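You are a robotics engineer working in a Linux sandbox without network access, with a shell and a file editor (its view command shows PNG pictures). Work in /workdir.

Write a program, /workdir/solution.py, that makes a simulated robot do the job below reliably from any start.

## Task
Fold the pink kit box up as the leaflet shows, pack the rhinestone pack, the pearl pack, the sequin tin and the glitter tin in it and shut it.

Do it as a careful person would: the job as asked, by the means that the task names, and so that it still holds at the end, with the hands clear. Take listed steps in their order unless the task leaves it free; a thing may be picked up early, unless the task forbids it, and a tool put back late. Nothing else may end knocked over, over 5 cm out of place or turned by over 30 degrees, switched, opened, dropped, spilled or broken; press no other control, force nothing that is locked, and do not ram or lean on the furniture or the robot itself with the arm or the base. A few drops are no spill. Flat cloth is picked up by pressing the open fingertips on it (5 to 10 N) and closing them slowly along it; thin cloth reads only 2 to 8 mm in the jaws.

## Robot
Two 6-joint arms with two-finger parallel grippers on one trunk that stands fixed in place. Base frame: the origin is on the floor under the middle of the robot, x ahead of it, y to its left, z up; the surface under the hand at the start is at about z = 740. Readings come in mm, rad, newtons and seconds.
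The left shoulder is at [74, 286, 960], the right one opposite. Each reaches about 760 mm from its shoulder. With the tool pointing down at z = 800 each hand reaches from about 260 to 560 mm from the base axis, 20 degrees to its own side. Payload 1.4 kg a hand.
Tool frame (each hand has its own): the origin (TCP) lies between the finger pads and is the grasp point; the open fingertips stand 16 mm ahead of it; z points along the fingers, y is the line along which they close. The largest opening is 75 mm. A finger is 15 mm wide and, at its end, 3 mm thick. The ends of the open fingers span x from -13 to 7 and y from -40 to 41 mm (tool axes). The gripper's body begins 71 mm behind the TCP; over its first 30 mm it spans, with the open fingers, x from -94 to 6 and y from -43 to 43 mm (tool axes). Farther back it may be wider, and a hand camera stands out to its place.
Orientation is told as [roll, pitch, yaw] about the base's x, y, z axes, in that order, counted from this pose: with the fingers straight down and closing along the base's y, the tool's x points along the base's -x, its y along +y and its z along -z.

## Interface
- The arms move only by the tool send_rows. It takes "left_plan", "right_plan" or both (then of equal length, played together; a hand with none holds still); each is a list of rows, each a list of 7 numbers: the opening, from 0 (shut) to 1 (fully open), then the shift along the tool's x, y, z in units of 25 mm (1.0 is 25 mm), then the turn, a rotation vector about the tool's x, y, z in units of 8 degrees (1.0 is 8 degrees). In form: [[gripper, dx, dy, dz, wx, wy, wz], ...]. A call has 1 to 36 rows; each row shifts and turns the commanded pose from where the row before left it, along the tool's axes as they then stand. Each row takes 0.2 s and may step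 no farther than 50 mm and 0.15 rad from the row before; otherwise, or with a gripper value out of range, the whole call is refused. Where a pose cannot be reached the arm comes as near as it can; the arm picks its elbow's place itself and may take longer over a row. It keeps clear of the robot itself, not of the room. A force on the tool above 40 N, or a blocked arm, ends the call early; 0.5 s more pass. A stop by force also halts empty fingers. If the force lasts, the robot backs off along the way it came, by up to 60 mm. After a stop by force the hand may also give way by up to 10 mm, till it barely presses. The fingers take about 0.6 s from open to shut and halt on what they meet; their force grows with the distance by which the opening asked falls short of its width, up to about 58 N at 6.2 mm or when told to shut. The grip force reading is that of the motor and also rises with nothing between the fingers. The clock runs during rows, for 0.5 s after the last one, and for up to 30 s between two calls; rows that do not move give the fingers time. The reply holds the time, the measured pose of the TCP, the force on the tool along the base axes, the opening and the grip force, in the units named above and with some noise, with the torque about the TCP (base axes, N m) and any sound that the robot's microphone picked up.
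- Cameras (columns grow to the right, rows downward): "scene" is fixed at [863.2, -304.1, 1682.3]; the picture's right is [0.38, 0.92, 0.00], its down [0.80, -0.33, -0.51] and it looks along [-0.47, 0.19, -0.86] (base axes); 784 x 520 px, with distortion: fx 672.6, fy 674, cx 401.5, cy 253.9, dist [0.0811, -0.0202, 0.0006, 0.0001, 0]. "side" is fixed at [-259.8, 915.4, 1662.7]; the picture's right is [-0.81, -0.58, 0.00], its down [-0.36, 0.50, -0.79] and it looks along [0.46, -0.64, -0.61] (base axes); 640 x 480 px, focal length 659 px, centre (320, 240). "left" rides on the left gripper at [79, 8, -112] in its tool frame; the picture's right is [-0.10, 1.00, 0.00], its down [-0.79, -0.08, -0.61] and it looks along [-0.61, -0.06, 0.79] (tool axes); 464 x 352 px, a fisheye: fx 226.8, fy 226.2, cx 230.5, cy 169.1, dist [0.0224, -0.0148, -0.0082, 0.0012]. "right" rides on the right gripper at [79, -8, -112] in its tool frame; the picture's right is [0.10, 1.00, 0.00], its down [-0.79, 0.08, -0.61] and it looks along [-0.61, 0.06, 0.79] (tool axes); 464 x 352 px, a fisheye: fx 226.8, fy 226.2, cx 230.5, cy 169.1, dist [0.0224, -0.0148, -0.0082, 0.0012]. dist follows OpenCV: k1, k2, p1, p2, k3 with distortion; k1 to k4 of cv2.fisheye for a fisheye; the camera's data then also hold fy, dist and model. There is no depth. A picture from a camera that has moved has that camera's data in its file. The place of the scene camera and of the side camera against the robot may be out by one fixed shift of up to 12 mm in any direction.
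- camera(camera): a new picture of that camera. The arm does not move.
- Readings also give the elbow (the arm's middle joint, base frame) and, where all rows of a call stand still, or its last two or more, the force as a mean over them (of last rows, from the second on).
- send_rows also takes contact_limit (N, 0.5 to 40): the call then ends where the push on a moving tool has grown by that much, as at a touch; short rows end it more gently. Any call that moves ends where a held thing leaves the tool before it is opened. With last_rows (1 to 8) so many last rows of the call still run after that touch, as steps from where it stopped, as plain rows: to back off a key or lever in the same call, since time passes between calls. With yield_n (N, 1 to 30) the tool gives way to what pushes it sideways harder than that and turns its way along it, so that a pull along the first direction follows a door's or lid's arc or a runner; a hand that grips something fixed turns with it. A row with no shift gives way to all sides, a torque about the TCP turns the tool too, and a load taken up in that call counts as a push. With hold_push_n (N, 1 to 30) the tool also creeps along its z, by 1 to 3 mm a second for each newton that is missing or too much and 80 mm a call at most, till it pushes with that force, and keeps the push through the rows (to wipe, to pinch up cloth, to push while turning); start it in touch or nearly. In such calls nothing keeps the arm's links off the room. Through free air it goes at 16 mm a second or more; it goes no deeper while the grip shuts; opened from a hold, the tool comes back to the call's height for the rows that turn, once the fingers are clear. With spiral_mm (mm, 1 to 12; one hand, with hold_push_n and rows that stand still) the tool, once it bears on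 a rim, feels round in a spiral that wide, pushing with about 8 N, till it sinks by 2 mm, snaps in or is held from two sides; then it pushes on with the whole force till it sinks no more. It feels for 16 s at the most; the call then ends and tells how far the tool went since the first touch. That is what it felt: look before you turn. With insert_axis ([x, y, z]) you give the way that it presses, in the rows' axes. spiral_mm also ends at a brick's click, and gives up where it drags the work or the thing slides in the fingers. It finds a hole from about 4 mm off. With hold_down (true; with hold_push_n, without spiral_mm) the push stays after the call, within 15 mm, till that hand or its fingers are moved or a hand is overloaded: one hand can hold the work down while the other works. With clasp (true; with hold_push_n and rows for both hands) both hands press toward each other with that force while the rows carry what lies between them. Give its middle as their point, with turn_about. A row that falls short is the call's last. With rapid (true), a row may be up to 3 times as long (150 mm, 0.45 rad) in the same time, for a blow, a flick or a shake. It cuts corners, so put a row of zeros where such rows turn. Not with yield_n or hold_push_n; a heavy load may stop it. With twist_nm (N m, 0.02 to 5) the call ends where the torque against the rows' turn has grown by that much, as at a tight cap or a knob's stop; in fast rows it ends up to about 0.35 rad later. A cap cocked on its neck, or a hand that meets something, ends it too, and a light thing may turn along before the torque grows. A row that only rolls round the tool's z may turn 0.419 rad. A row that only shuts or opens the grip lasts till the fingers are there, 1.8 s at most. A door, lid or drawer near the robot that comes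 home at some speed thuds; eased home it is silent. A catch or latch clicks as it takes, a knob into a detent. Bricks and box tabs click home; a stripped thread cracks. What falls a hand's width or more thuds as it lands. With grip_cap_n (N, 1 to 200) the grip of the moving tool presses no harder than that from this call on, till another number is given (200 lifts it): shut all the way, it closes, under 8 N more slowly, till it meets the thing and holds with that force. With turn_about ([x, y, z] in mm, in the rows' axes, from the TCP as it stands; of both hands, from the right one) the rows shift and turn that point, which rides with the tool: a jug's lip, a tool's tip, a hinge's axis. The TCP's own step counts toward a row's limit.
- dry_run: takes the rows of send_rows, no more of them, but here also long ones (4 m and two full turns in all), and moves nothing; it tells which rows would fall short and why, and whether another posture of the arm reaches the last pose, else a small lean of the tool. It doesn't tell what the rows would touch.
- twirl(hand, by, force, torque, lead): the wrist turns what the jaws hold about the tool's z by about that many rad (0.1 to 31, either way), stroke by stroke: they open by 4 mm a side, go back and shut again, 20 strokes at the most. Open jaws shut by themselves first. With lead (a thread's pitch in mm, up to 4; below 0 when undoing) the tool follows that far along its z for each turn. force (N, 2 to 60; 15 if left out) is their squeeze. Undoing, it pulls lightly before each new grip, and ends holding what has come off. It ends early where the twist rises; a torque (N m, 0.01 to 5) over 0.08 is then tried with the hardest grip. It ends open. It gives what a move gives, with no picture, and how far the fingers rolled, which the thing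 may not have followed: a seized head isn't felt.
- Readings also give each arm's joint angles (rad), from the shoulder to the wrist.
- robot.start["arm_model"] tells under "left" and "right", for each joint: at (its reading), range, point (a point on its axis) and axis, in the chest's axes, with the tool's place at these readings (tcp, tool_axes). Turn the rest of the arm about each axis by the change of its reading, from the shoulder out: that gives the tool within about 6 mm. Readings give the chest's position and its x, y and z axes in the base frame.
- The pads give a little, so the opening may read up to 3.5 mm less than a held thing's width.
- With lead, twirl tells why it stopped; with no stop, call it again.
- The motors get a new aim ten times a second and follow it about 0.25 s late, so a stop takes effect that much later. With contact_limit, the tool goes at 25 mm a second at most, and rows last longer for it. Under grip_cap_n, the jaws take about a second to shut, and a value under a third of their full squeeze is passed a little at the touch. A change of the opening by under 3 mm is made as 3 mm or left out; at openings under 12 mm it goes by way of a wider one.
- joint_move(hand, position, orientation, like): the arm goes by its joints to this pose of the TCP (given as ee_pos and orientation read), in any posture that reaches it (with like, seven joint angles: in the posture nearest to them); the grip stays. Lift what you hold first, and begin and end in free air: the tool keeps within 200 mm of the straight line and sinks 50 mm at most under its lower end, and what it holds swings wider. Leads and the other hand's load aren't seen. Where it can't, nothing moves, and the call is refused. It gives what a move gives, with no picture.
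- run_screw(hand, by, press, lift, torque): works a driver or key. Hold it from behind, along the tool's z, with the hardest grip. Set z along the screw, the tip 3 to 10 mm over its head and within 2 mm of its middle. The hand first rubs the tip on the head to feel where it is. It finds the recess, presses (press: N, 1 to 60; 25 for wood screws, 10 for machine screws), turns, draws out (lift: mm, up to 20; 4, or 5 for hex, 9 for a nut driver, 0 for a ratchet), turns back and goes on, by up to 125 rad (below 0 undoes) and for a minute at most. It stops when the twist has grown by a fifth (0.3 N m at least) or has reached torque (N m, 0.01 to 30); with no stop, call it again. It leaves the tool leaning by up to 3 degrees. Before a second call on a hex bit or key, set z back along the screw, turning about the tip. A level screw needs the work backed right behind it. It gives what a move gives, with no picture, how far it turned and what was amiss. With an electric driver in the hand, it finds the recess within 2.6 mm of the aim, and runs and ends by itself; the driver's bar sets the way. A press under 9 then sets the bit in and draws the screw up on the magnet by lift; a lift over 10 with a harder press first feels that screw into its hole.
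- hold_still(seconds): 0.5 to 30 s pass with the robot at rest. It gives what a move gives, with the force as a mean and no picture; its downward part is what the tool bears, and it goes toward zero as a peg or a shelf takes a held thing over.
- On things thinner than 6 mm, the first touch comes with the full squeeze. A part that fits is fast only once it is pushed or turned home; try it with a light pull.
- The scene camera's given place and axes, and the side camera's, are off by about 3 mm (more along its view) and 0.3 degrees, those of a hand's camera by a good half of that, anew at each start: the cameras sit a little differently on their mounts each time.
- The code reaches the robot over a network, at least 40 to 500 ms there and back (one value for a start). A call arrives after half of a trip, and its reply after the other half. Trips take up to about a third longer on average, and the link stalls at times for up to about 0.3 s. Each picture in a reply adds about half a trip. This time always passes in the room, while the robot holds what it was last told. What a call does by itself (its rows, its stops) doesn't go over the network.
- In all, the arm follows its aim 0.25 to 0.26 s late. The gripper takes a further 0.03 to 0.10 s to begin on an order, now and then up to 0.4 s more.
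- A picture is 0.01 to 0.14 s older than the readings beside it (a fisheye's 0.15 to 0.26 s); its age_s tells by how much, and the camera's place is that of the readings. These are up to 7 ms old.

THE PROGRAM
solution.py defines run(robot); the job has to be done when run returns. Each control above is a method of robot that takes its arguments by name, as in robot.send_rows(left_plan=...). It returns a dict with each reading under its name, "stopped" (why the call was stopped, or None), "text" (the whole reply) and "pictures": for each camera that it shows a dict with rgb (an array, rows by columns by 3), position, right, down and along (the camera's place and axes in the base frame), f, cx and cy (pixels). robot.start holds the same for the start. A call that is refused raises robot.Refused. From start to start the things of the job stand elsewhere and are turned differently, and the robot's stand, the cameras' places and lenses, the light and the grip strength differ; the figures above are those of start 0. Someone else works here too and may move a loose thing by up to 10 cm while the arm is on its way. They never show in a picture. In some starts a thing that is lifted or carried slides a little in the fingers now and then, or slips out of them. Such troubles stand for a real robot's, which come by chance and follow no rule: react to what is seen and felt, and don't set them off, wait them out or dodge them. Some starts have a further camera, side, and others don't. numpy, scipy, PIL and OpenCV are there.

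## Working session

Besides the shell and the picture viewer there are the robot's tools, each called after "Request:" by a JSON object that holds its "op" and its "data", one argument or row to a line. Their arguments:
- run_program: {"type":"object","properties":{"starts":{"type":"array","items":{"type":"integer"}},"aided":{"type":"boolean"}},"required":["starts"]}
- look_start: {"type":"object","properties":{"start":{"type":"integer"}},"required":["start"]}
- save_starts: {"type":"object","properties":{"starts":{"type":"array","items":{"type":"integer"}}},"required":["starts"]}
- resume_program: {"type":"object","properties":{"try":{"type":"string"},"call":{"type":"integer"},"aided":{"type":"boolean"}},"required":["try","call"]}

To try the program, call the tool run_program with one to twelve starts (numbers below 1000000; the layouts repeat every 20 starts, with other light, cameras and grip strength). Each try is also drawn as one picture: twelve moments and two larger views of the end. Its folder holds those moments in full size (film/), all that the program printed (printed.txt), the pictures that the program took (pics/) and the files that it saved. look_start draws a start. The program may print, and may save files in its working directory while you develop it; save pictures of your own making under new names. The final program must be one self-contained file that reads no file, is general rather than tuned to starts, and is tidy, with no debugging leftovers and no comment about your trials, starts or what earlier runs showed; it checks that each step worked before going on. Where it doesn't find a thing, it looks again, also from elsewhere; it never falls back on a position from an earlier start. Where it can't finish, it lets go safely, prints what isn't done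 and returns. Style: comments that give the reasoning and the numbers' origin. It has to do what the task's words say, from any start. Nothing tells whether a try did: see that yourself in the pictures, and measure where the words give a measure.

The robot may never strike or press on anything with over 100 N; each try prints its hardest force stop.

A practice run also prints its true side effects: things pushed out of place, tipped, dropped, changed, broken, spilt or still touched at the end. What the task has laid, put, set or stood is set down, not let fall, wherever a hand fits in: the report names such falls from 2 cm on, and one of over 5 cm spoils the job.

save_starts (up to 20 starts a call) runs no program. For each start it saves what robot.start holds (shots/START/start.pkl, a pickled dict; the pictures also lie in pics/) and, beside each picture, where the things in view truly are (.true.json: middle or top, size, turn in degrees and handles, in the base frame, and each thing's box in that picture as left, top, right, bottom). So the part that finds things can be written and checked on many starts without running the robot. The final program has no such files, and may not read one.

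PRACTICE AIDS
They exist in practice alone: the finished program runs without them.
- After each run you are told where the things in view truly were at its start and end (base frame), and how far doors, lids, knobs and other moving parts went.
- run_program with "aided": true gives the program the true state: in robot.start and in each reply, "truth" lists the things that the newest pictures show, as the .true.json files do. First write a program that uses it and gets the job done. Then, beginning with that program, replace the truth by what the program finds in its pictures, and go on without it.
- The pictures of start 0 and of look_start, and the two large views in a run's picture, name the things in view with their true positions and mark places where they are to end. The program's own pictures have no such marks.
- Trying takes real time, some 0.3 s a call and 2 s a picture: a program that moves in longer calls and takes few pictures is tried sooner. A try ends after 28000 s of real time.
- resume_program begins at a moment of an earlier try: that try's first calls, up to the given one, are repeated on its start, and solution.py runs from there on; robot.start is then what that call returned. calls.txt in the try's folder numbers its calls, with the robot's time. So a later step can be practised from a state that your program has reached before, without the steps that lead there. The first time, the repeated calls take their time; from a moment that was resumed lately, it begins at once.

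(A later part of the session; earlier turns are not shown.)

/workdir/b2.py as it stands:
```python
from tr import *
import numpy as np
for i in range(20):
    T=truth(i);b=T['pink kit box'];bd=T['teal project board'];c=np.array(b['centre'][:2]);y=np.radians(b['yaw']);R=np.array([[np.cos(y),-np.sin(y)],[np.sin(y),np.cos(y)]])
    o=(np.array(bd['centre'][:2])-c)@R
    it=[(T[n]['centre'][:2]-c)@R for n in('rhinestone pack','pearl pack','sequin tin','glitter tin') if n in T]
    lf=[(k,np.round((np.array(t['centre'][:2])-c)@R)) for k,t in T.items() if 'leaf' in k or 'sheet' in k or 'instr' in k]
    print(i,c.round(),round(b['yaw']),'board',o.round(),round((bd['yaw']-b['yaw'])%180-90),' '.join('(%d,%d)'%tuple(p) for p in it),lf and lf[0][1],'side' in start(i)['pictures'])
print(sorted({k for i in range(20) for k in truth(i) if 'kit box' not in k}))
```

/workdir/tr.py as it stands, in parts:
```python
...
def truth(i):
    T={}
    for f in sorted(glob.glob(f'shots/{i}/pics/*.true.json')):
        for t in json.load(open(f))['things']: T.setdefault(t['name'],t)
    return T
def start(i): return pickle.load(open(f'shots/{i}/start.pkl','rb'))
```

```bash
cd /workdir; cat dev3.py dev4.py e16.py
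```

```text
class Flap:
    """Panels that are folded up together about one crease; those in `bent` share the angle."""
    def __init__(s,chain,bent,ys): s.chain,s.bent,s.ys,s.name=chain,bent,ys,next(iter(chain))
    def angle(s,box): return sum(box.angles[n] for n in s.bent)
    def at(s,box,t):
        second=min(t/2,7+t/18) if len(s.bent)>1 else 0
        return box.folded(dict(zip(s.bent,(t-second,second))))
    def face(s,box,t):
        ang=s.at(box,t).angles;p=np.zeros(2);h=0;pts=[]
        for n,l in s.chain.items():
            h+=math.radians(ang[n]);e=np.array([math.cos(h),math.sin(h)]);up=np.array([-e[1],e[0]])
            pts.append(p-1.5*up+np.outer(np.linspace(0,l,math.ceil(l)+1),e));p=p+l*e
        return np.vstack(pts+[p+1.5*up])
FLAPS={'right side':Flap({'right side':53},['right side'],[0,-28,28,-55,55]),'left side':Flap({'left side':53},['left side'],[0,-28,28,-55,55]),
 'inner wall':Flap({'wall top':7,'inner wall':50.5},['wall top','inner wall'],[0,-15,15]),
 'front wall':Flap({'front wall':53,'wall top':7,'inner wall':50.5},['front wall'],[0,-15,15]),
 'right lid wing':Flap({'right lid wing':45.5},['right lid wing'],[10,-5,25]),'left lid wing':Flap({'left lid wing':45.5},['left lid wing'],[-10,5,-25]),
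 'lid flap':Flap({'lid flap':46.3},['lid flap'],[0,-15,15])}
def in_jaws(face,tilt,d):
    """Points as (across the jaws, up the pads) from the inner fingertip, which stands d inside the crease."""
    t=math.radians(tilt);return (face-[-d,1.5+3*max(0,math.sin(t))])@spin(2,t)[:2,:2]
def opening(face,tilt,d):
    p=in_jaws(face,tilt,d);p=p[p[:,1]>-.5];return p[:,0].max() if len(p) else -99
def lead(a,q,push):
    return np.linalg.norm((a.nominal(q+a.give(q,push))-a.nominal(q))[...,:3,3],axis=-1)
def plan_fold(D,f,tops,arms=None):
    F=D.box.crease(f.name);best=None;th=f.angle(D.box);d=min(14 if th<3.5 else 20 if th<20 else 58,71-f.face(D.box,th)[:,0].max())
    y,flip,psi,top=grid(f.ys,[1,-1],[0,-12,12,-24,24],tops)
    G=np.stack([pinch_pose(F,y,flip,psi,t+0*top,w,x,z) for t,w,x,z in((-2,75,-d,1.5),(top,55,-d,4),(top,75,-d,4),(0,75,-min(d,25),65))],1)
    for a in arms or(D.L,D.R):
        a.touch=TIP;q=a.ik(G)[0][:,:3];soft=np.maximum(0,lead(a,q[:,1],-(22 if th<25 else 18)*Z)-103);qc=q+a.give(q,-18*Z);sp=np.minimum(qc-a.limits[:,0],a.limits[:,1]-qc).min((1,2))
        cost=abs(psi)*.2+abs(y-f.ys[0])*.02+(max(tops)-top)*.7+np.maximum(0,.06-sp)*300+soft*1.5+np.maximum(0,lead(a,q[:,0],-22*Z)-70)*.2
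        i,q,sc=rate(D,a,G,cost,75,[D.box],but=[*f.chain,PANELS[f.name][0]]+(['base'] if 'wall top' in f.chain else[]),push=22)
        if len(i) and(best is None or sc[0]<best[0]): best=sc[0],a,y[i[0]],flip[i[0]],psi[i[0]],top[i[0]]
    if best is None: raise Failed('no pinch '+f.name)
    print('  choose',best[1].hand[0],*best[2:],end=' ');return best[1:]
def fold_once(D,f,peak,hold=7,N=22):
    box=D.box;F=box.crease(f.name);th0=th=max(0,f.angle(box));B0=box.T;out=[];first=th<3.5
    a,y,flip,psi,top=plan_fold(D,f,[17] if first else [36,30,24] if th<40 else [32,26,20])
    if getattr(D,'busy',None)!=a.hand: D.park(D.other(a));D.busy=a.hand
    P=lambda t,w,d,up=0:pinch_pose(F,y,flip,psi,t,w,-d,1.5+3*max(0,math.sin(math.radians(t)))+up)
    inner=lambda w:app(inv(P(0,75,0)),app(F,[0,y,0]))*[1,w/75,1];g=lambda:D.r[a.hand+'_grasp_force']
    def press(G): return -Z*min(N,N*103/lead(a,a.ik(G)[0],-N*Z))
    face=f.face(box,th);k=face[:,0].argmax();d=min(14 if th<20 else 20 if th<40 else 58,68-face[k,0]);t=-2.3 if face[k,1]<6 else 0
    w0=min(75,d+face[k,0]+9);above=P(t,w0,d,max(25,face[:,1].max()+10))
    if gap(a.goal,above)[0]>170 or gap(a.goal,above)[1]>.6: D.travel(a,above,w0)
    fresh(D,a)
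    a.to(shift(Z*max(0,a.goal[2,3]-above[2,3]))@above,30);D.go(a,above,15,grip=w0);settle(D,a)
    a.touch=inner(10 if t<0 else w0)
    a.to(above,15,grip=w0).to(P(t,w0,d,7),12).to(P(t,w0,d),3,-3*Z).to(push=press(P(t,w0,d)))
    w=min(72,d+face[k,0]);s0=max(0,in_jaws(face[k],t,d)[1]);ok=True
    if th<40:
        for _ in range(6):
            w-=3.05;a.touch=inner(w*.7);a.to(P(t,w+1,d-1),3,grip=w,rows=2).to(rows=1);D.play();out.append(f'{g():.0f}')
            if g()>=9.5: break
        c=d+face[k,0]-w;out.append(f'c {c:.1f} |');weak=0
        for t in np.linspace(t,top,math.ceil((top-t)/5)+1)[1:]:
            while in_jaws(f.face(box,th)[k],t,d)[1]<s0 and th<110: th+=.5
            need=in_jaws(f.face(box,th)[k],t,d)[0]-c
            if not first and(need<w-2.5 and g()<12 or g()<6.5): w=min(need,w-3.05);out.append('v')
            a.touch=inner(w);G=P(t,w+1,d-1);a.to(G,30,press(G),grip=w,rows=2).to(rows=3 if t>12 else 1)
            D.play();out.append(f'{g():.0f}');weak=weak+1 if g()<2 else 0
            if getattr(a,'lost',0) or first and g()<6.3 or weak==2: ok=False;break
    else:
        th1,t1=th,t;peak=min(peak,110+1.25*d)
        for th in np.linspace(th1,max(peak,th1),math.ceil(max(peak-th1,1)/6)+1)[1:]:
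            face=f.face(box,th);tt=t1+(top-t1)*min(1,(th-th1)/max(105-th1,25));p=in_jaws(face[int(len(face)*.62)],0,d)
            if th>110: tt=min(tt,math.degrees(math.atan2(p[1],p[0])))
            if in_jaws(face,tt,d)[:,0].min()<2: break
            t=tt;w=opening(face,t,d);a.touch=inner(w*np.interp(th,[120,170],[1,0]));G=P(t,w,d);a.to(G,20,press(G),grip=w)
    D.play()
    if not getattr(a,'lost',0) and(th0>12 or g()>2): D.wait(hold)
    if VERB: D.pic(a.hand);out.append(f"is {D.truth.get(f.name,{}).get('now')}")
    out.append(f'aim {th:.0f} d {d:.0f} w {w:.0f} N {-a.push[2]:.0f}')
    rest=max(th0,.65*(th-11));face=f.face(box,rest);back=min(d,66-face[:,0].max())
    if th>140: a.to(P(25,w,d),10)
    a.touch=inner(75);a.to(P(min(max(t,25*(th>140)),30),w,d),10,-10*Z).to(P(min(max(t,25*(th>140)),30),75,d),10,grip=75,rows=2).to(P(min(t,15),75,d,8),12,0*Z).to(P(0,75,back,max(45,face[:,1].max()+15)),15);D.play();D.pic(a.hand,'above');D.go(a,shift(-F[:3,0]*(130-back)+20*Z)@a.goal);D.look(a.hand,f.name,rest)
    print(' '.join(out),f'-> {f.angle(D.box):.1f} drift {((D.box.T-B0)[:3,3]@F[:3,0]):.0f}')
VERB=True
def fold(D,name,want,peak,tries=7,**k):
    f=FLAPS[name];print(name)
    for _ in range(tries):
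        th=f.angle(D.box)
        if th>=want: return
        fold_once(D,f,peak,**k)

FINGERS=np.array([[x,s*(3+.25*(16-z)),z] for z,lo in((16,-10),(10,-13),(4,-16),(-3,-20),(-9,-25),(-15,-30),(-21,-36)) for x in(5,lo) for s in(1,-1)])
def hold(D,o,HG,N=16):
    D.travel(o,HG[0],0);o.touch=TIP
    if getattr(o,'lost',0): resync(D,o);o.lost=False
    o.to(shift(8*Z)@HG[1],15).to(HG[1],4,-3*Z).to(push=-N*Z);D.play()
def unhold(D,o): o.to(push=0*Z).to(shift(70*Z)@o.goal,15);D.play()
def ear_poses(box,name,R,angles,r=38):
    C=box.crease(name);h=C[:3,1]*np.sign(C[2,1]);p=(FINGERS-TIP)@np.swapaxes(R,1,2);low=p@h<25;G=[]
    for t in np.radians(angles):
        e=C[:3,0]*math.cos(t)+C[:3,2]*math.sin(t);n=C[:3,2]*math.cos(t)-C[:3,0]*math.sin(t)
        tip=C[:3,3]+e*(r-((p@e)*low).sum(1)/low.sum(1))[:,None]-n*(1.5+np.where(low,p@n,-99).max(1))[:,None]
        G.append(pose(R,tip-R@TIP))
    return np.stack(G,1)
def fold_ear(D,name,peak=138):
    box=D.box;th0=box.angles[name];sv=-1 if 'front' in name else 1;opts=[];angles=np.r_[np.linspace(th0-16,peak,12)]
    pts=[(0,-sv*v) for v in(175,115,60)]+[(u,sv*-175) for u in(-55,55)]+[(u,-175) for u in(-55,55)];pc=[0,0,3,1,1,4,4]
    for a in(D.L,D.R):
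        az=heading(box.crease(name)[:3,3]-a.foot);xh,tw,by=grid(np.arange(-105,106,15),np.arange(-90,91,30),[0,10,20,30,40]);m=(by>0)|(tw==0);xh,tw,by=xh[m],tw[m],by[m]
        G=ear_poses(box,name,lean(az+180+xh,az+tw,by),angles);G=np.concatenate([shift(45*Z)@G[:,:1],G],1)
        i,q,sc=rate(D,a,G,by*.25+abs(xh)*.01,0,[box,box.folded({PANELS[name][0]:93})],but=[name]);q=q[:,[0,1,4,7,10,12]]
        if len(i): opts.append((a,(G[i],q,sc,np.c_[xh,tw,by][i],0),holders(D,D.other(a),pts,pc,[box,box.folded({name:90})])))
    a,G,HG,_=pair(D,opts);o=D.other(a);B0=box.T
    if getattr(o,'held',None) is None or gap(o.held,HG[1])[0]>3:
        for b in(a,o):
            if getattr(b,'held',None) is not None: unhold(D,b);b.held=None
        D.park(a);hold(D,o,HG);o.held=HG[1]
    D.travel(a,G[0],0);a.touch=TIP;fresh(D,a)
    for g in G[1:]: a.to(g,12)
    D.play();D.wait(8);D.peek(a.hand);top=dict(D.box.angles)
    expect={name:.65*(peak-11)}
    for g in G[-2:5:-1]: a.to(g,12)
    D.go(a,shift(50*Z)@a.goal,15);D.peek(a.hand);side=PANELS[name][0]
    print(name,f'peak {top[name]:.0f} side {top[side]:.0f} -> {D.box.angles[name]:.1f} side {D.box.angles[side]:.0f} drift',(D.box.T-B0)[:2,3])
def about(box,point,axis,deg):
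    T=box.T@shift(point);return T@pose(rot(axis,deg),np.zeros(3))@inv(T)
def hinged(F,deg): return F@pose(spin(1,-math.radians(deg)),np.zeros(3))@inv(F)
def side_grips(D,a,box,up,names=('left side','right side'),vs=(45,30,0)):
    out=[]
    for name in names:
        F=box.crease(name);v,flip,psi=grid(vs,[1,-1],[0,-10,10,-20,20,-30,30]);y=v*np.sign(F[:3,1]@box.T[:3,1])
        G=pinch_pose(F,y,flip,psi,0*y,0,0*y,18+0*y);O=hinged(F,-15)@G;G=np.stack([O@shift(-50*Z),O,up@O,G],1)
        i,q,sc=rate(D,a,G,abs(psi)*.1+abs(v-vs[0])*.1,30,[box],but=[name,'base'])
        out+=[(G[k],q[j],sc[j],(name[0],v[k],flip[k],psi[k])) for j,k in enumerate(i)]
    out.sort(key=lambda x:x[2]);return [np.array([o[k] for o in out]) for k in range(4)]
SWEEP=[(135,70,-50,0),(135,26,-50,0),(95,26,-50,0),(55,32,-50,0),(22,42,-45,0),(2,52,-38,40),(-10,63,-33,46),(-30,59,-30,40),(-32,40,-15,35),(-24,24,-4,26),(-12,16,0,13)]
def fresh(D,a):
    if getattr(a,'lost',0): resync(D,a);a.lost=False
def roll_front(D):
    box=D.box;F=box.crease('front wall');a,o=D.R,D.L;up=about(box,[0,349,-1.5],X,-7)
    flip,psi=grid([1,-1],[0,-10,10,-20,20]);G=np.stack([pinch_pose(F,0*psi,flip,psi,t+0*psi,w,x+0*psi,z+0*psi) for x,z,t,w in SWEEP],1)
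    i,q,sc=rate(D,a,G,abs(psi)*.4,30,[box],but=['front wall','wall top','inner wall','left front ear','right front ear'])
    _,G,HG,(flip,psi)=pair(D,[(a,(G[i],q,sc,np.c_[flip,psi][i],45),side_grips(D,o,box,up))])
    def st(tag,c='right'):
        D.tell(tag,c);F=D.box.crease('front wall');print('     err',(app(inv(F)@a.pose,TIP)-app(inv(F)@a.goal,TIP))[::2],'w',a.width,'g',D.r['right_grasp_force'])
    D.park(a);D.travel(o,HG[0],30);o.touch=TIP;fresh(D,o)
    o.to(HG[1],12).to(grip=0,rows=4);D.play()
    D.go(o,HG[2],8);D.travel(a,G[0],0);a.touch=TIP;fresh(D,a)
    D.go(a,G[1],12);D.go(a,G[2],8)
    o.to(HG[1],6).to(push=-12*Z);a.to(G[3],7);D.play();st('down')
    for k,(x,z,t,w) in enumerate(SWEEP[4:]):
        F=D.box.crease('front wall');D.go(a,pinch_pose(F,0,flip,psi,t,w,x,z),8,push=-1.5*F[:3,0]*(k<4)-1.5*Z*(k>2),grip=w)
        if k==0: D.go(o,HG[3],5)
        st((x,z))
        if k==1: D.mark('b')
    D.go(a,pinch_pose(F,0,flip,psi,0,0,-3.5,16),3,push=0*Z,grip=0,rows=3);D.wait(2);st('squeezed')
    D.go(a,grip=35,rows=3);D.go(a,shift(70*Z)@a.goal,15);st('free')
    o.to(push=0*Z).to(grip=30,rows=3).to(HG[3]@shift(-50*Z),15);D.play();st('end','scene')
ROLL=[(55,105,-25,65,0,0),(48,80,-25,65,0,0),(-8,80,-22,65,1,0),(-25,72,-15,65,2,2),(-34,56,-10,65,2,4),(-32,42,-5,55,1,6),(-29,30,0,36,0,7),(-26,12,0,30,0,7),(-16,6,0,19,0,4)]
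def roll_over(D):
    box=D.box;F=box.crease('front wall');a,o=D.R,D.L
    flip,psi=grid([1,-1],[0,-10,10,-20,20]);G=np.stack([pinch_pose(F,0*psi,flip,psi,t+0*psi,w,x+0*psi,z+0*psi) for x,z,t,w,_,_ in ROLL],1)
    i,q,sc=rate(D,a,G,abs(psi)*.4,30,[box],but=['front wall','wall top','inner wall','left front ear','right front ear','base'])
    _,G,HG,(flip,psi)=pair(D,[(a,(G[i],q,sc,np.c_[flip,psi][i],45),side_grips(D,o,box,np.eye(4),['left side']))])
    def err(): return (app(inv(F)@a.pose,TIP)-app(inv(F)@a.goal,TIP))[::2]
    def st(tag,c='right'): D.tell(tag,c);print('     err',err(),'w',a.width,'g',D.r['right_grasp_force'],'push',-a.push[2])
    D.park(a);D.travel(o,HG[0],30);o.touch=TIP;o.to(HG[1],12).to(grip=0,rows=4).to(HG[3],5).to(push=-12*Z);D.play()
    D.travel(a,shift(20*Z)@G[0],65);D.peek('right');F=D.box.crease('front wall');more=0
    for x,z,t,w,fx,fz in ROLL:
        D.go(a,pinch_pose(F,0,flip,psi,t,w,x,z),6,push=-fx*F[:3,0]-(fz+more)*Z,grip=w)
        while err()[1]>6 and fz+more<20: more+=3;D.go(a,push=-fx*F[:3,0]-(fz+more)*Z,rows=2)
        if x<-10: st((x,z))
    D.go(a,pinch_pose(F,0,flip,psi,0,0,-3.5,6),3,push=-3*Z,grip=0,rows=3);D.wait(2);st('squeezed');D.mark('a')
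    D.go(a,push=0*Z,grip=35,rows=3);D.go(a,shift(80*Z)@a.goal,15);st('free')
    o.to(push=0*Z).to(grip=30,rows=3).to(HG[3]@shift(-50*Z),15);D.play();st('end','scene');D.mark('b')

def settle(D,a):
    e=a.q_goal-a.q;before=app(inv(a.goal)@a.pose,TIP)-TIP
    a.trim=a.trim+np.where((e*a.way>0)&(abs(a.way)==1),e*.7,0);a.way=np.where(abs(e)>.002,np.sign(e),a.way);D.go(a,rows=2);print('settle',before,app(inv(a.goal)@a.pose,TIP)-TIP,end=' ')
def drag(D,a,to):
    M=to@inv(D.box.T);G,q,sc,info=side_grips(D,a,D.box,M,vs=(0,20));G=G[0];D.park(D.other(a));D.busy=a.hand
    D.travel(a,G[0],30);a.touch=TIP;fresh(D,a);a.to(G[1],12).to(G[3],8).to(grip=0,rows=4).to(shift(2*Z)@G[3]).to(shift(2*Z)@M@G[3],8).to(M@G[3]).to(grip=25,rows=3).to(M@G[3]@shift(-55*Z),15);D.play();D.tell('dragged',a.hand)

def lid_up(D):
    box=D.box;a,o=D.L,D.R;F=box.crease('front wall');up=about(box,[0,-88,-1.5],X,13)
    flip,psi,t=grid([1,-1],[0,-10,10,-20,20,-30,30],[0]);G=pinch_pose(F,0,flip,psi,t,0,-3.5+0*t,30+0*t);P=pinch_pose(F,0,flip,psi,t-35,10,-5+0*t,55+0*t)
    H=np.stack([G@shift(-45*Z),G,up@G,shift(18*Z)@P,P],1)
    j,hq,hsc=rate(D,o,H,abs(psi)*.2,20,[box],but=['front wall','wall top','inner wall','left front ear','right front ear','base']);H=H[j[0]]
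    D.park(a);D.travel(o,H[0],30);o.touch=TIP;fresh(D,o);o.to(H[1],12).to(grip=0,rows=4).to(H[2],4);D.play();D.tell('tilted');return H
def lid_way(phi,r=120):
    p=math.radians(phi)
    if phi<=90: return (r+53)*math.cos(p)+5*math.sin(p),(r+53)*math.sin(p)-5*math.cos(p)
    return r*math.cos(p)+4*math.sin(p),53+r*math.sin(p)-1.5*math.cos(p)
def lid_over(D,H):
    box=D.box;a,o=D.L,D.R;K=box.crease('back wall')
    way=[(255,130,-52),(250,22,-52),(195,22,-52),(180,40,-52)]+[(*lid_way(p),np.interp(p,[45,80],[-52,-42])) for p in range(22,143,6)]+[(*lid_way(p),np.interp(p,[140,165],[-42,-25])) for p in(150,156,161,165,170,175,180)]
    flip,psi=grid([1,-1],[0,-10,10,-20,20]);G=np.stack([pinch_pose(K,0*psi,flip,psi,t+0*psi,0,x+0*psi,z+0*psi) for x,z,t in way],1)
    i,q,sc=rate(D,a,G,abs(psi)*.2,0,[box],but=list(PANELS));G=G[i[0]];print('choose sweep',flip[i[0]],psi[i[0]],D.mutual(a,q[0][:-7],0,o.ik(H[4])[0],30).min())
    D.travel(a,G[0],0,floor=900);fresh(D,a)
    a.to(G[1],15).to(G[2],10);D.play();o.to(H[1],4).to(grip=24,rows=3).to(H[0],15).to(H[3],15,grip=10).to(H[4],4,-3*Z).to(push=-15*Z);D.play();a.to(G[3],5);D.play();D.tell('down')
    for g in G[4:16]: a.to(g,12)
    D.play()
    for g in G[16:-7]: a.to(g,12)
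    D.play();D.tell('held','right');o.to(push=0*Z).to(shift([0,-15,10])@H[4],8).to(shift([0,-70,30])@H[4],20);D.play();D.tell('130','right');D.mark('b')
    for g in G[-7:]:
        D.go(a,g,8);D.tell('','right');e=app(inv(K)@a.pose,TIP)[::2]-app(inv(K)@a.goal,TIP)[::2];print('    err',e)
        if e[1]>12: break
    for N in(5,12): D.go(a,push=-N*Z);D.wait(2);D.tell(f'{N} N','right')
    D.mark('c');a.to(push=0*Z).to(shift(25*Z)@a.goal,5);D.play();D.wait(3);D.tell('free','right')

def straddle(e,back=2.0,deep=12.0):
    """Inner fingertip (x,z) on the lid at elevation e and the tilt that puts the outer one behind the back wall."""
    e=math.radians(e);d=np.array([-math.cos(e),math.sin(e)]);p=1.5*d[::-1]*[1,-1]-[1.5+back,-deep]
    r=-(p@d)+math.sqrt((p@d)**2-p@p+75**2);p=p+r*d
    return p[0]+1.5+back,p[1]+53-deep,-math.degrees(math.atan2(p[1],-p[0]))
def lid_in(D,H):
    box=D.box;a,o=D.L,D.R;K=box.crease('back wall')
    way=[(255,130,-52,0),(250,22,-52,0),(195,22,-52,0),(180,40,-52,0)]+[(*lid_way(p,np.interp(p,[90,136],[120,58])),np.interp(p,[45,80,110,142],[-52,-42,-42,-28]),0) for p in range(22,143,6)]
    way+=[(*lid_way(142,58),-28,75),(*lid_way(142,58),-44,75)]+[(*straddle(e),75) for e in(36,24,12,0)]
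    flip,psi=grid([1,-1],[0,-10,10,-20,20]);G=np.stack([pinch_pose(K,0*psi,flip,psi,t+0*psi,w,x+0*psi,z+0*psi) for x,z,t,w in way],1)
    i,q,sc=rate(D,a,G,abs(psi)*.4,0,[box],but=list(PANELS));G=G[i[0]];D.lidpose=flip[i[0]],psi[i[0]];print('choose sweep',D.lidpose,D.mutual(a,q[0][:-3],75,o.ik(H[4])[0],30).min())
    D.travel(a,G[0],0,floor=900);fresh(D,a)
    a.to(G[1],15).to(G[2],10);D.play();o.to(H[1],4).to(grip=24,rows=3).to(H[0],15).to(H[3],15,grip=10).to(H[4],4,-3*Z).to(push=-15*Z);D.play();a.to(G[3],5);D.play();D.tell('down')
    for g in G[4:-6]: a.to(g,12)
    D.play();D.tell('held','right');K=D.box.crease('back wall');P=lambda x,z,t,w:pinch_pose(K,0,*D.lidpose,t,w,x,z)
    for x in way[-6:-3]: a.to(P(*x),8,grip=x[3],rows=5)
    D.play();D.tell('straddle','right')
    o.to(push=0*Z).to(shift([0,-15,10])@H[4],8).to(shift([0,-60,30])@H[4],20,grip=0);D.play();D.tell('let go','right')
def flap_point(e,g,s=27):
    """In the front wall's frame: the middle of the shut fingertips when they touch the flap's outer face."""
    e,h=math.radians(e),math.radians(e-g)
    return -173+163.5*math.cos(e)+s*math.cos(h)-1.5*math.sin(h)+2.5,53+163.5*math.sin(e)+s*math.sin(h)+1.5*math.cos(h)-1.5
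def tuck(D,e0=32,top=110):
    a,o=D.L,D.R;K=D.box.crease('back wall');F=D.box.crease('front wall');g0=D.box.angles['lid flap']
    P=lambda e:pinch_pose(K,0,*D.lidpose,straddle(e)[2],75,*straddle(e)[:2])
    way=[np.add(flap_point(e0,g0),[28,25])]+[flap_point(e0,g) for g in np.linspace(g0-15,top,6)]+[flap_point(e,top) for e in(26,20,16,12)]
    flip,psi=grid([1,-1],[0,-10,10,-20,20]);G=np.stack([pinch_pose(F,0*psi,flip,psi,-35+0*psi,0,x+0*psi,z+0*psi) for x,z in way],1)
    i,q,sc=rate(D,o,G,abs(psi)*.4,0,[D.box],but=list(PANELS));G=G[i[0]];print('choose tuck',flip[i[0]],psi[i[0]])
    def st(tag):
        D.peek('right');A=D.box.angles;print(tag,D.box.T[:2,3],'bw %.0f lid %.0f flap %.0f'%(A['back wall'],A['lid'],A['lid flap']),'R',(app(inv(F)@o.pose,TIP)-app(inv(F)@o.goal,TIP))[::2],'L',(app(inv(K)@a.pose,TIP)-app(inv(K)@a.goal,TIP))[::2])
    a.touch=app(inv(P(e0)),app(K,[straddle(e0)[0],0,straddle(e0)[1]]))
    o.touch=TIP;o.to(shift([0,-30,40])@o.goal,12,grip=0);D.go(o,G[0],12);D.go(a,P(e0),4,-2*Z);st('ready');D.go(o,G[1],6);st('near')
    for g,n in zip(G[2:7],(0,1.5,2.5,3.5,4)): D.go(o,g,4,push=-n*F[:3,0]);st('push')
    for e,g in zip((26,20,16,12),G[7:]): a.to(P(e),4,-4*Z,rows=5);o.to(g,4,rows=5);D.play();st(f'e{e}')
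    D.go(o,shift(50*F[:3,0]+15*Z)@G[-1],8,0*Z);st('off')
    D.go(a,P(0),3,-12*Z);D.wait(6);st('home');D.mark('c')
    a.to(push=0*Z).to(shift(70*Z+5*K[:3,0])@a.goal,8);D.play();st('free');D.wait(25);D.tell('later')
def run(robot):
    D=resume(robot);a,o=D.R,D.L;flip,psi=-1,0;F=D.box.crease('front wall');P=lambda t,w,x,z:pinch_pose(F,0,flip,psi,t,w,x,z)
    def st(tag,c='right'): D.tell(tag,c);print('     tip',app(inv(F)@a.pose,TIP)[::2],'w',a.width,'g',D.r['right_grasp_force'],'F',a.force)
    try:
        for cap,N in((10,15),(16,22),(24,26)):
            D.go(a,push=0*Z,grip=14,rows=3);D.go(a,P(0,0,-3.5,36),6);st('up')
            D.go(a,grip=0,rows=6,grip_cap_n=cap);st('squeezed')
            D.go(a,P(0,0,-3.5,22),3,push=-N*Z);D.wait(1);st('pushed')
            if D.box.angles['wall top']>84: break
        D.mark('a')
        D.go(a,push=0*Z,grip=35,rows=3,grip_cap_n=200);st('free');D.go(a,shift(80*Z)@a.goal,15)
        o.to(push=0*Z).to(grip=30,rows=3).to(shift(60*Z)@o.goal,15);D.play();st('end','scene');D.mark('b')
    except Failed as e: print('NOTE',e)
    finally: D.save()
```

```bash
cd /workdir; cat mock.py mk.sh tr.py; cat e21.py; python3 b2.py
```

```text
"""Kinematic dry run of solution.py: catches crashes and reach failures before a real run."""
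import sys,runpy,numpy as np,os,io,contextlib
from tr import *
n=int(sys.argv[1]) if len(sys.argv)>1 else 10
ns=runpy.run_path('solution.py');G=ns['run'].__globals__
def find(k):
    f=sys._getframe(2)
    while f:
        if k in f.f_locals and not f.f_code.co_filename.endswith('mock.py'): return f.f_locals
        f=f.f_back
def tell(D,tag,c='scene'):
    D.truth={}
    if not hasattr(D,'box'): D.box=G['Box'](D.B)
    l=find('rest')
    if l and 'f' in l: D.box=l['f'].at(D.box,l['rest'])
    l=find('expect')
    if l: D.box=D.box.folded(l['expect'])
    print(tag)
G['Rig'].look=lambda D,*a:tell(D,'');G['Rig'].pic=lambda D,*a:setattr(D,'truth',{});G['Rig'].tell=tell;G['Rig'].peek=lambda D,c,tag='':tell(D,'')
class Robot:
    class Refused(Exception): pass
    def __init__(s): s.start=start(n);s.T=truth(n);s.start['truth']=list(s.T.values());s.last=dict(s.start);s.rows=0
    def reply(s,**k):
        r=dict(s.last);r.update(stopped=None,text='clock',truth=list(s.T.values()));r.update(k);return r
    def send_rows(s,**k):
        D=sys._getframe(1).f_locals['s']
        for h in('left','right'):
            a=D.arms[h]
            if h+'_plan' in k:
                s.last[h+'_joint angles']=list(np.insert(a.q_sent-a.backlash*a.way,2,0));s.last[h+'_width']=75*k[h+'_plan'][-1][0];s.last[h+'_grasp_force']=10
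                assert 1<=len(k[h+'_plan'])<=36 and all(0<=r[0]<=1 for r in k[h+'_plan'])
                if G['gap'](a.command,a.nominal(a.q_command))[0]>1: print('NOTE clipped',G['gap'](a.command,a.nominal(a.q_command)))
            else: s.last[h+'_joint angles']=list(np.insert(a.motors,2,0))
        return s.reply()
    def camera(s,camera): return s.reply()
    def hold_still(s,seconds): return s.reply()
    def joint_move(s,**k): return s.reply()
os.makedirs('/tmp/mock',exist_ok=True);r=Robot();os.chdir('/tmp/mock');out=io.StringIO()
try:
    with contextlib.redirect_stdout(out): ns['run'](r)
    print('mock ok');print('\n'.join(l[:int(os.environ.get('W',60))] for l in out.getvalue().split('\n') if 'choose' in l or 'NOTE' in l or '->' in l))
except Exception as e:
    import traceback;print('\n'.join(out.getvalue().split('\n')[-5:]));print(''.join(traceback.format_exc().split('\n',3)[3:])[-900:])
#!/bin/bash
# usage: mk.sh exp.py [checkpoint.pkl]
cat head.py geo.py arm.py camc.py box.py see.py flat.py dev.py dev2.py dev3.py dev4.py > lib.py; cat lib.py $1 > solution.py
[ -n "$2" ] && echo "CK='$(base64 -w0 $2)'" >> solution.py
python3 -m py_compile solution.py
import json,glob,pickle
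def truth(i):
    T={}
    for f in sorted(glob.glob(f'shots/{i}/pics/*.true.json')):
        for t in json.load(open(f))['things']: T.setdefault(t['name'],t)
    return T
def start(i): return pickle.load(open(f'shots/{i}/start.pkl','rb'))
def run(robot):
    D=resume(robot)
    try: tuck(D)
    except Failed as e: print('NOTE',e)
    finally: D.mark('end');D.save()
0 [410. 119.] 3 board [-38. -59.] -2 (-106,-399) (29,-433) (-91,-259) (-103,-509) [] True
1 [434. 218.] -1 board [-0.  2.] 0 (-116,-403) (-14,-391) (122,-283) (-24,-232) [] True
2 [435.  95.] 1 board [0. 2.] 0 (-6,-274) (154,-345) (131,-205) (77,-428) [] True
3 [329. 206.] 1 board [0. 2.] 0 (-41,-333) (144,-312) (34,-250) (65,-445) [] True
4 [312. 225.] 45 board [-0.  1.] 0 (148,-244) (150,-355) (-96,-446) (77,-445) [] True
5 [430. 196.] 0 board [0. 2.] 0 (-13,-442) (135,-279) (71,-431) (-139,-306) [] True
6 [440. 167.] 0 board [0. 1.] 0 (156,-311) (35,-260) (142,-204) (-140,-203) [] True
7 [339.  39.] 0 board [0. 2.] 0 (-61,-317) (16,-329) (117,-214) (-12,-429) [] True
8 [379. 113.] -8 board [  8. -51.] 9 (22,-262) (222,-422) (125,-490) (-78,-368) [] True
9 [380. 204.] 0 board [0. 1.] 0 (-125,-293) (67,-415) (-124,-376) (-6,-374) [] True
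10 [385.  65.] -1 board [-0.  2.] 0 (-15,-244) (-116,-185) (-101,-276) (-118,-366) [] True
11 [324. 164.] 0 board [0. 1.] 0 (-115,-287) (-80,-391) (141,-224) (-128,-198) [] True
12 [326.  94.] 0 board [0. 2.] 0 (-8,-437) (-114,-357) (132,-195) (77,-295) [] True
13 [482.  85.] -1 board [-0.  2.] 0 (20,-455) (126,-414) (-122,-191) (145,-288) [] True
14 [322. 184.] 0 board [0. 2.] 0 (-56,-435) (30,-341) (-60,-330) (158,-335) [] True
15 [384. 194.] 0 board [0. 1.] 0 (80,-455) (-42,-413) (132,-211) (-100,-289) [] True
16 [446. 139.] -3 board [-19. -40.] 3 (-99,-282) (114,-258) (29,-241) (-116,-186) [] True
17 [430.  88.] 0 board [0. 2.] 0 (-13,-297) (-38,-455) (84,-291) (-135,-383) [] True
18 [393. 225.] -7 board [ -2. -81.] 8 (-87,-374) (168,-430) (-36,-522) (123,-231) [] True
19 [422. 193.] 0 board [0. 1.] 0 (-44,-443) (59,-411) (-22,-268) (-132,-343) [] True
['glitter tin', 'pearl pack', 'rhinestone pack', 'sequin tin', 'teal project board']
```

View /workdir/start0/pics/000_scene.png

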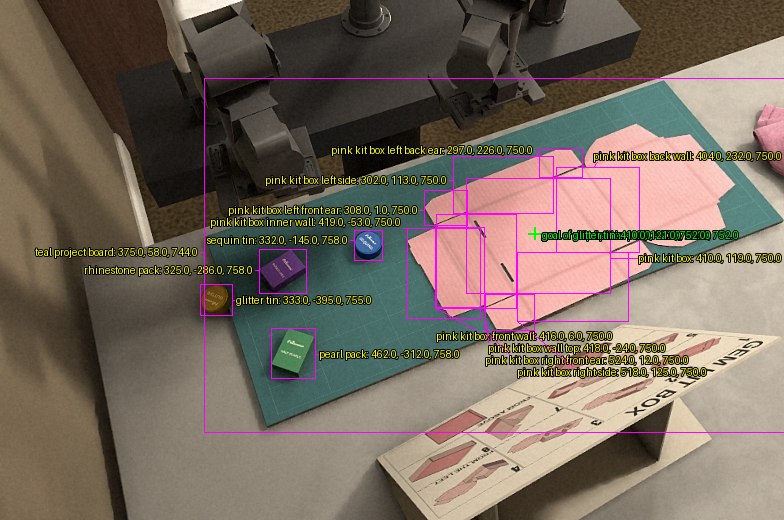

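```bash
cd /workdir; python3 -c "
from tr import *
T=truth(0)
for k,v in T.items(): print(k,{a:b for a,b in v.items() if a!='name'})
s=start(0);print(s.keys());print(s['pictures']['left'].keys())
"; cat b3.py; cat lv.py; ls runs | tail -30; cat runs/045_start10/printed.txt
```

```text
pink kit box {'centre': [410.0, 119.0, 750.0], 'size': [163.0, 173.0, 3.0], 'yaw': 3.0, 'tilt': 0, 'foot_top_z': [749.0, 752.0], 'box': [227, 102, 336, 192]}
rhinestone pack {'centre': [325.0, -286.0, 758.0], 'size': [42.0, 60.0, 18.0], 'yaw': 16.0, 'tilt': 0, 'foot_top_z': [749.0, 767.0], 'box': [44, 114, 80, 149]}
pink kit box inside {'top': [410.0, 121.0, 752.0], 'size': [136.0, 136.0], 'yaw': 3.0}
pearl pack {'centre': [462.0, -312.0, 758.0], 'size': [42.0, 60.0, 18.0], 'yaw': 48.0, 'tilt': 0, 'foot_top_z': [749.0, 767.0], 'box': [69, 172, 92, 202]}
sequin tin {'centre': [332.0, -145.0, 758.0], 'size': [45.0, 45.0, 18.0], 'yaw': 22.0, 'tilt': 0, 'foot_top_z': [749.0, 767.0], 'box': [107, 110, 137, 141]}
glitter tin {'centre': [333.0, -395.0, 755.0], 'size': [45.0, 45.0, 18.0], 'yaw': -139.0, 'tilt': 16, 'foot_top_z': [737.0, 772.0], 'box': [23, 129, 42, 153]}
pink kit box left front ear {'centre': [308.0, 1.0, 750.0], 'handles': [[320.0, -21.0, 750.0]], 'moves': 'turns', 'axis': [-1.0, -0.05, 0.0], 'pivot': [306.0, 30.0, 750.0], 'now': -0.0, 'shut_open': [90.0, 0.0], 'box': [185, 83, 228, 117]}
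pink kit box left side {'centre': [302.0, 113.0, 750.0], 'moves': 'turns', 'axis': [-0.05, 1.0, 0.0], 'pivot': [329.0, 115.0, 750.0], 'now': -0.0, 'shut_open': [90.0, 0.0], 'box': [223, 69, 339, 119]}
teal project board {'centre': [375.0, 58.0, 744.0], 'size': [880.0, 340.0, 9.0], 'yaw': -89.0, 'tilt': 0, 'foot_top_z': [740.0, 749.0], 'box': [11, 48, 472, 201]}
pink kit box front wall {'centre': [416.0, 6.0, 750.0], 'moves': 'turns', 'axis': [-1.0, -0.05, 0.0], 'pivot': [415.0, 32.0, 750.0], 'now': -0.0, 'shut_open': [90.0, 0.0], 'box': [192, 114, 237, 195]}
pink kit box wall top {'centre': [418.0, -24.0, 750.0], 'moves': 'turns', 'axis': [-1.0, -0.05, 0.0], 'pivot': [417.0, -20.0, 750.0], 'now': 0.0, 'shut_open': [90.0, 0.0], 'box': [188, 120, 210, 194]}
pink kit box inner wall {'centre': [419.0, -53.0, 750.0], 'handles': [[420.0, -71.0, 750.0]], 'moves': 'turns', 'axis': [-1.0, -0.05, 0.0], 'pivot': [418.0, -27.0, 750.0], 'now': 0.0, 'shut_open': [90.0, 0.0], 'box': [159, 120, 207, 195]}
pink kit box left back ear {'centre': [297.0, 226.0, 750.0], 'handles': [[306.0, 249.0, 750.0]], 'moves': 'turns', 'axis': [1.0, 0.05, 0.0], 'pivot': [297.0, 196.0, 750.0], 'now': 0.0, 'shut_open': [90.0, 0.0], 'box': [329, 73, 370, 109]}
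pink kit box back wall {'centre': [404.0, 232.0, 750.0], 'moves': 'turns', 'axis': [1.0, 0.05, 0.0], 'pivot': [406.0, 205.0, 750.0], 'now': -0.0, 'shut_open': [90.0, 0.0], 'box': [323, 102, 365, 181]}
pink kit box right front ear {'centre': [524.0, 12.0, 750.0], 'handles': [[521.0, -11.0, 750.0]], 'moves': 'turns', 'axis': [-1.0, -0.05, 0.0], 'pivot': [523.0, 41.0, 750.0], 'now': -0.0, 'shut_open': [90.0, 0.0], 'box': [208, 192, 241, 210]}
pink kit box right side {'centre': [518.0, 125.0, 750.0], 'moves': 'turns', 'axis': [0.05, -1.0, 0.0], 'pivot': [492.0, 123.0, 750.0], 'now': 0.0, 'shut_open': [90.0, 0.0], 'box': [240, 187, 295, 210]}
dict_keys(['stopped', 'text', 'clock', 'left_ee_pos', 'left_orientation', 'left_force', 'left_torque', 'left_width', 'left_grasp_force', 'left_joint angles', 'left_elbow', 'right_ee_pos', 'right_orientation', 'right_force', 'right_torque', 'right_width', 'right_grasp_force', 'right_joint angles', 'right_elbow', 'chest position', 'chest axes', 'pictures', 'arm_model'])
dict_keys(['position', 'right', 'down', 'along', 'f', 'cx', 'cy', 'fy', 'dist', 'model', 'age_s', 'rgb'])
import sys;exec(open('lib.py').read())
from tr import *
ims=[]
for i in map(int,sys.argv[1].split(',')):
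    T=truth(i);bd=T['teal project board'];B=pose(rot(Z,(bd['yaw']+180)%180-90),bd['centre'][:2]+[740]);c=Cam(start(i)['pictures'][sys.argv[2]])
    u,v=np.meshgrid(np.arange(-220,420,2.5),np.arange(520,-560,-2.5));p=c.project(app(B,np.stack([u,v,0*u],-1).reshape(-1,3))).reshape(u.shape+(2,)).astype('f4')
    im=cv2.remap(c.rgb[...,::-1].copy(),p,None,cv2.INTER_LINEAR)
    for uu in(170,200,250): cv2.line(im,(int((uu+220)/2.5),0),(int((uu+220)/2.5),999),(255,0,0),1)
    for vv in(-200,0,200): cv2.line(im,(150,int((520-vv)/2.5)),(999,int((520-vv)/2.5)),(255,0,0),1)
    cv2.putText(im,str(i),(5,20),0,.7,(0,255,255),2);ims.append(im)
cv2.imwrite('v/a.png',np.vstack([np.hstack(ims[k:k+5]) for k in range(0,len(ims),5)]))
import sys,glob,pickle,cv2,numpy as np
# usage: lv.py run [idx,idx] [scale] [cols] : pictures from a run's log
L=[e for e in pickle.load(open(glob.glob(f'runs/{sys.argv[1]}*')[0]+'/log.pkl','rb')) if e[0]=='pic']
if len(sys.argv)<3: print([(i,e[1],e[2]) for i,e in enumerate(L)]);sys.exit()
s=float(sys.argv[3]) if len(sys.argv)>3 else 1
ims=[]
for i in sys.argv[2].split(','):
    im=L[int(i)][3]['rgb'][...,::-1]
    if im.shape[1]>700: im=im[50:402,230:694]
    elif im.shape[1]>500: im=im[60:412,90:554]
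    ims.append(cv2.resize(im,None,fx=s,fy=s,interpolation=cv2.INTER_CUBIC if s>=1 else cv2.INTER_AREA))
c=min(int(sys.argv[4]) if len(sys.argv)>4 else 2,len(ims))
while len(ims)%c: ims.append(ims[0]*0)
cv2.imwrite('v/a.png',np.vstack([np.hstack(ims[i:i+c]) for i in range(0,len(ims),c)]))
021_start10
022_start10
023_start10
024_start10
025_start10
026_start10
027_start10
028_start10
029_start10
030_start10
031_start10
032_start10
033_start10
034_start10
035_start10
036_start10
037_start10
038_start10
039_start10
040_start10
041_start10
042_start10
043_start0
043_start1
043_start2
043_start3
043_start5
043_start6
044_start10
045_start10
choose tuck -1 0
ready [407.  69.] bw 90 lid 54 flap 60 R [ 0.3 -0.3] L [ 3.  -0.1]
near [407.  69.] bw 90 lid 54 flap 61 R [ 0.2 -1.1] L [ 3.  -0.1]
push [407.  69.] bw 90 lid 55 flap 67 R [-0.2  0.4] L [ 3.8 -0.7]
push [407.  69.] bw 90 lid 55 flap 76 R [-0.7  1.7] L [ 3.9 -0.8]
push [407.  69.] bw 90 lid 55 flap 88 R [-2.2  0.9] L [ 3.9 -0.8]
push [407.  69.] bw 90 lid 55 flap 106 R [-6.3  2.5] L [ 3.9 -0.8]
push [407.  69.] bw 90 lid 55 flap 113 R [-5.7  4.8] L [ 3.9 -0.8]
e26 [407.  69.] bw 86 lid 66 flap 111 R [-7.   3.2] L [ 7.6 -2.2]
e20 [407.  69.] bw 86 lid 73 flap 109 R [-5.8  2.8] L [ 9.3 -2.6]
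e16 [406.  70.] bw 86 lid 77 flap 109 R [-5.7  3.1] L [ 8.7 -1.7]
e12 [406.  70.] bw 87 lid 81 flap 110 R [-5.3  1.2] L [ 9.1 -2.9]
off [406.  70.] bw 87 lid 81 flap 92 R [-0.1  0.1] L [ 9.4 -3. ]
home [406.  70.] bw 88 lid 94 flap 86 R [0.2 0.1] L [10.8 -4.7]
MARK c 681
free [406.  70.] bw 88 lid 94 flap 86 R [ 0.5 -0.3] L [3.5 0.4]
later (406 70 0) wt=85.3 fw=89.5 iw=93.9 lf=85.5 l=94.3 bw=88.0 lbe=90.0 rbe=90.0 llw=88.1 rlw=89.6
MARK end 685
```

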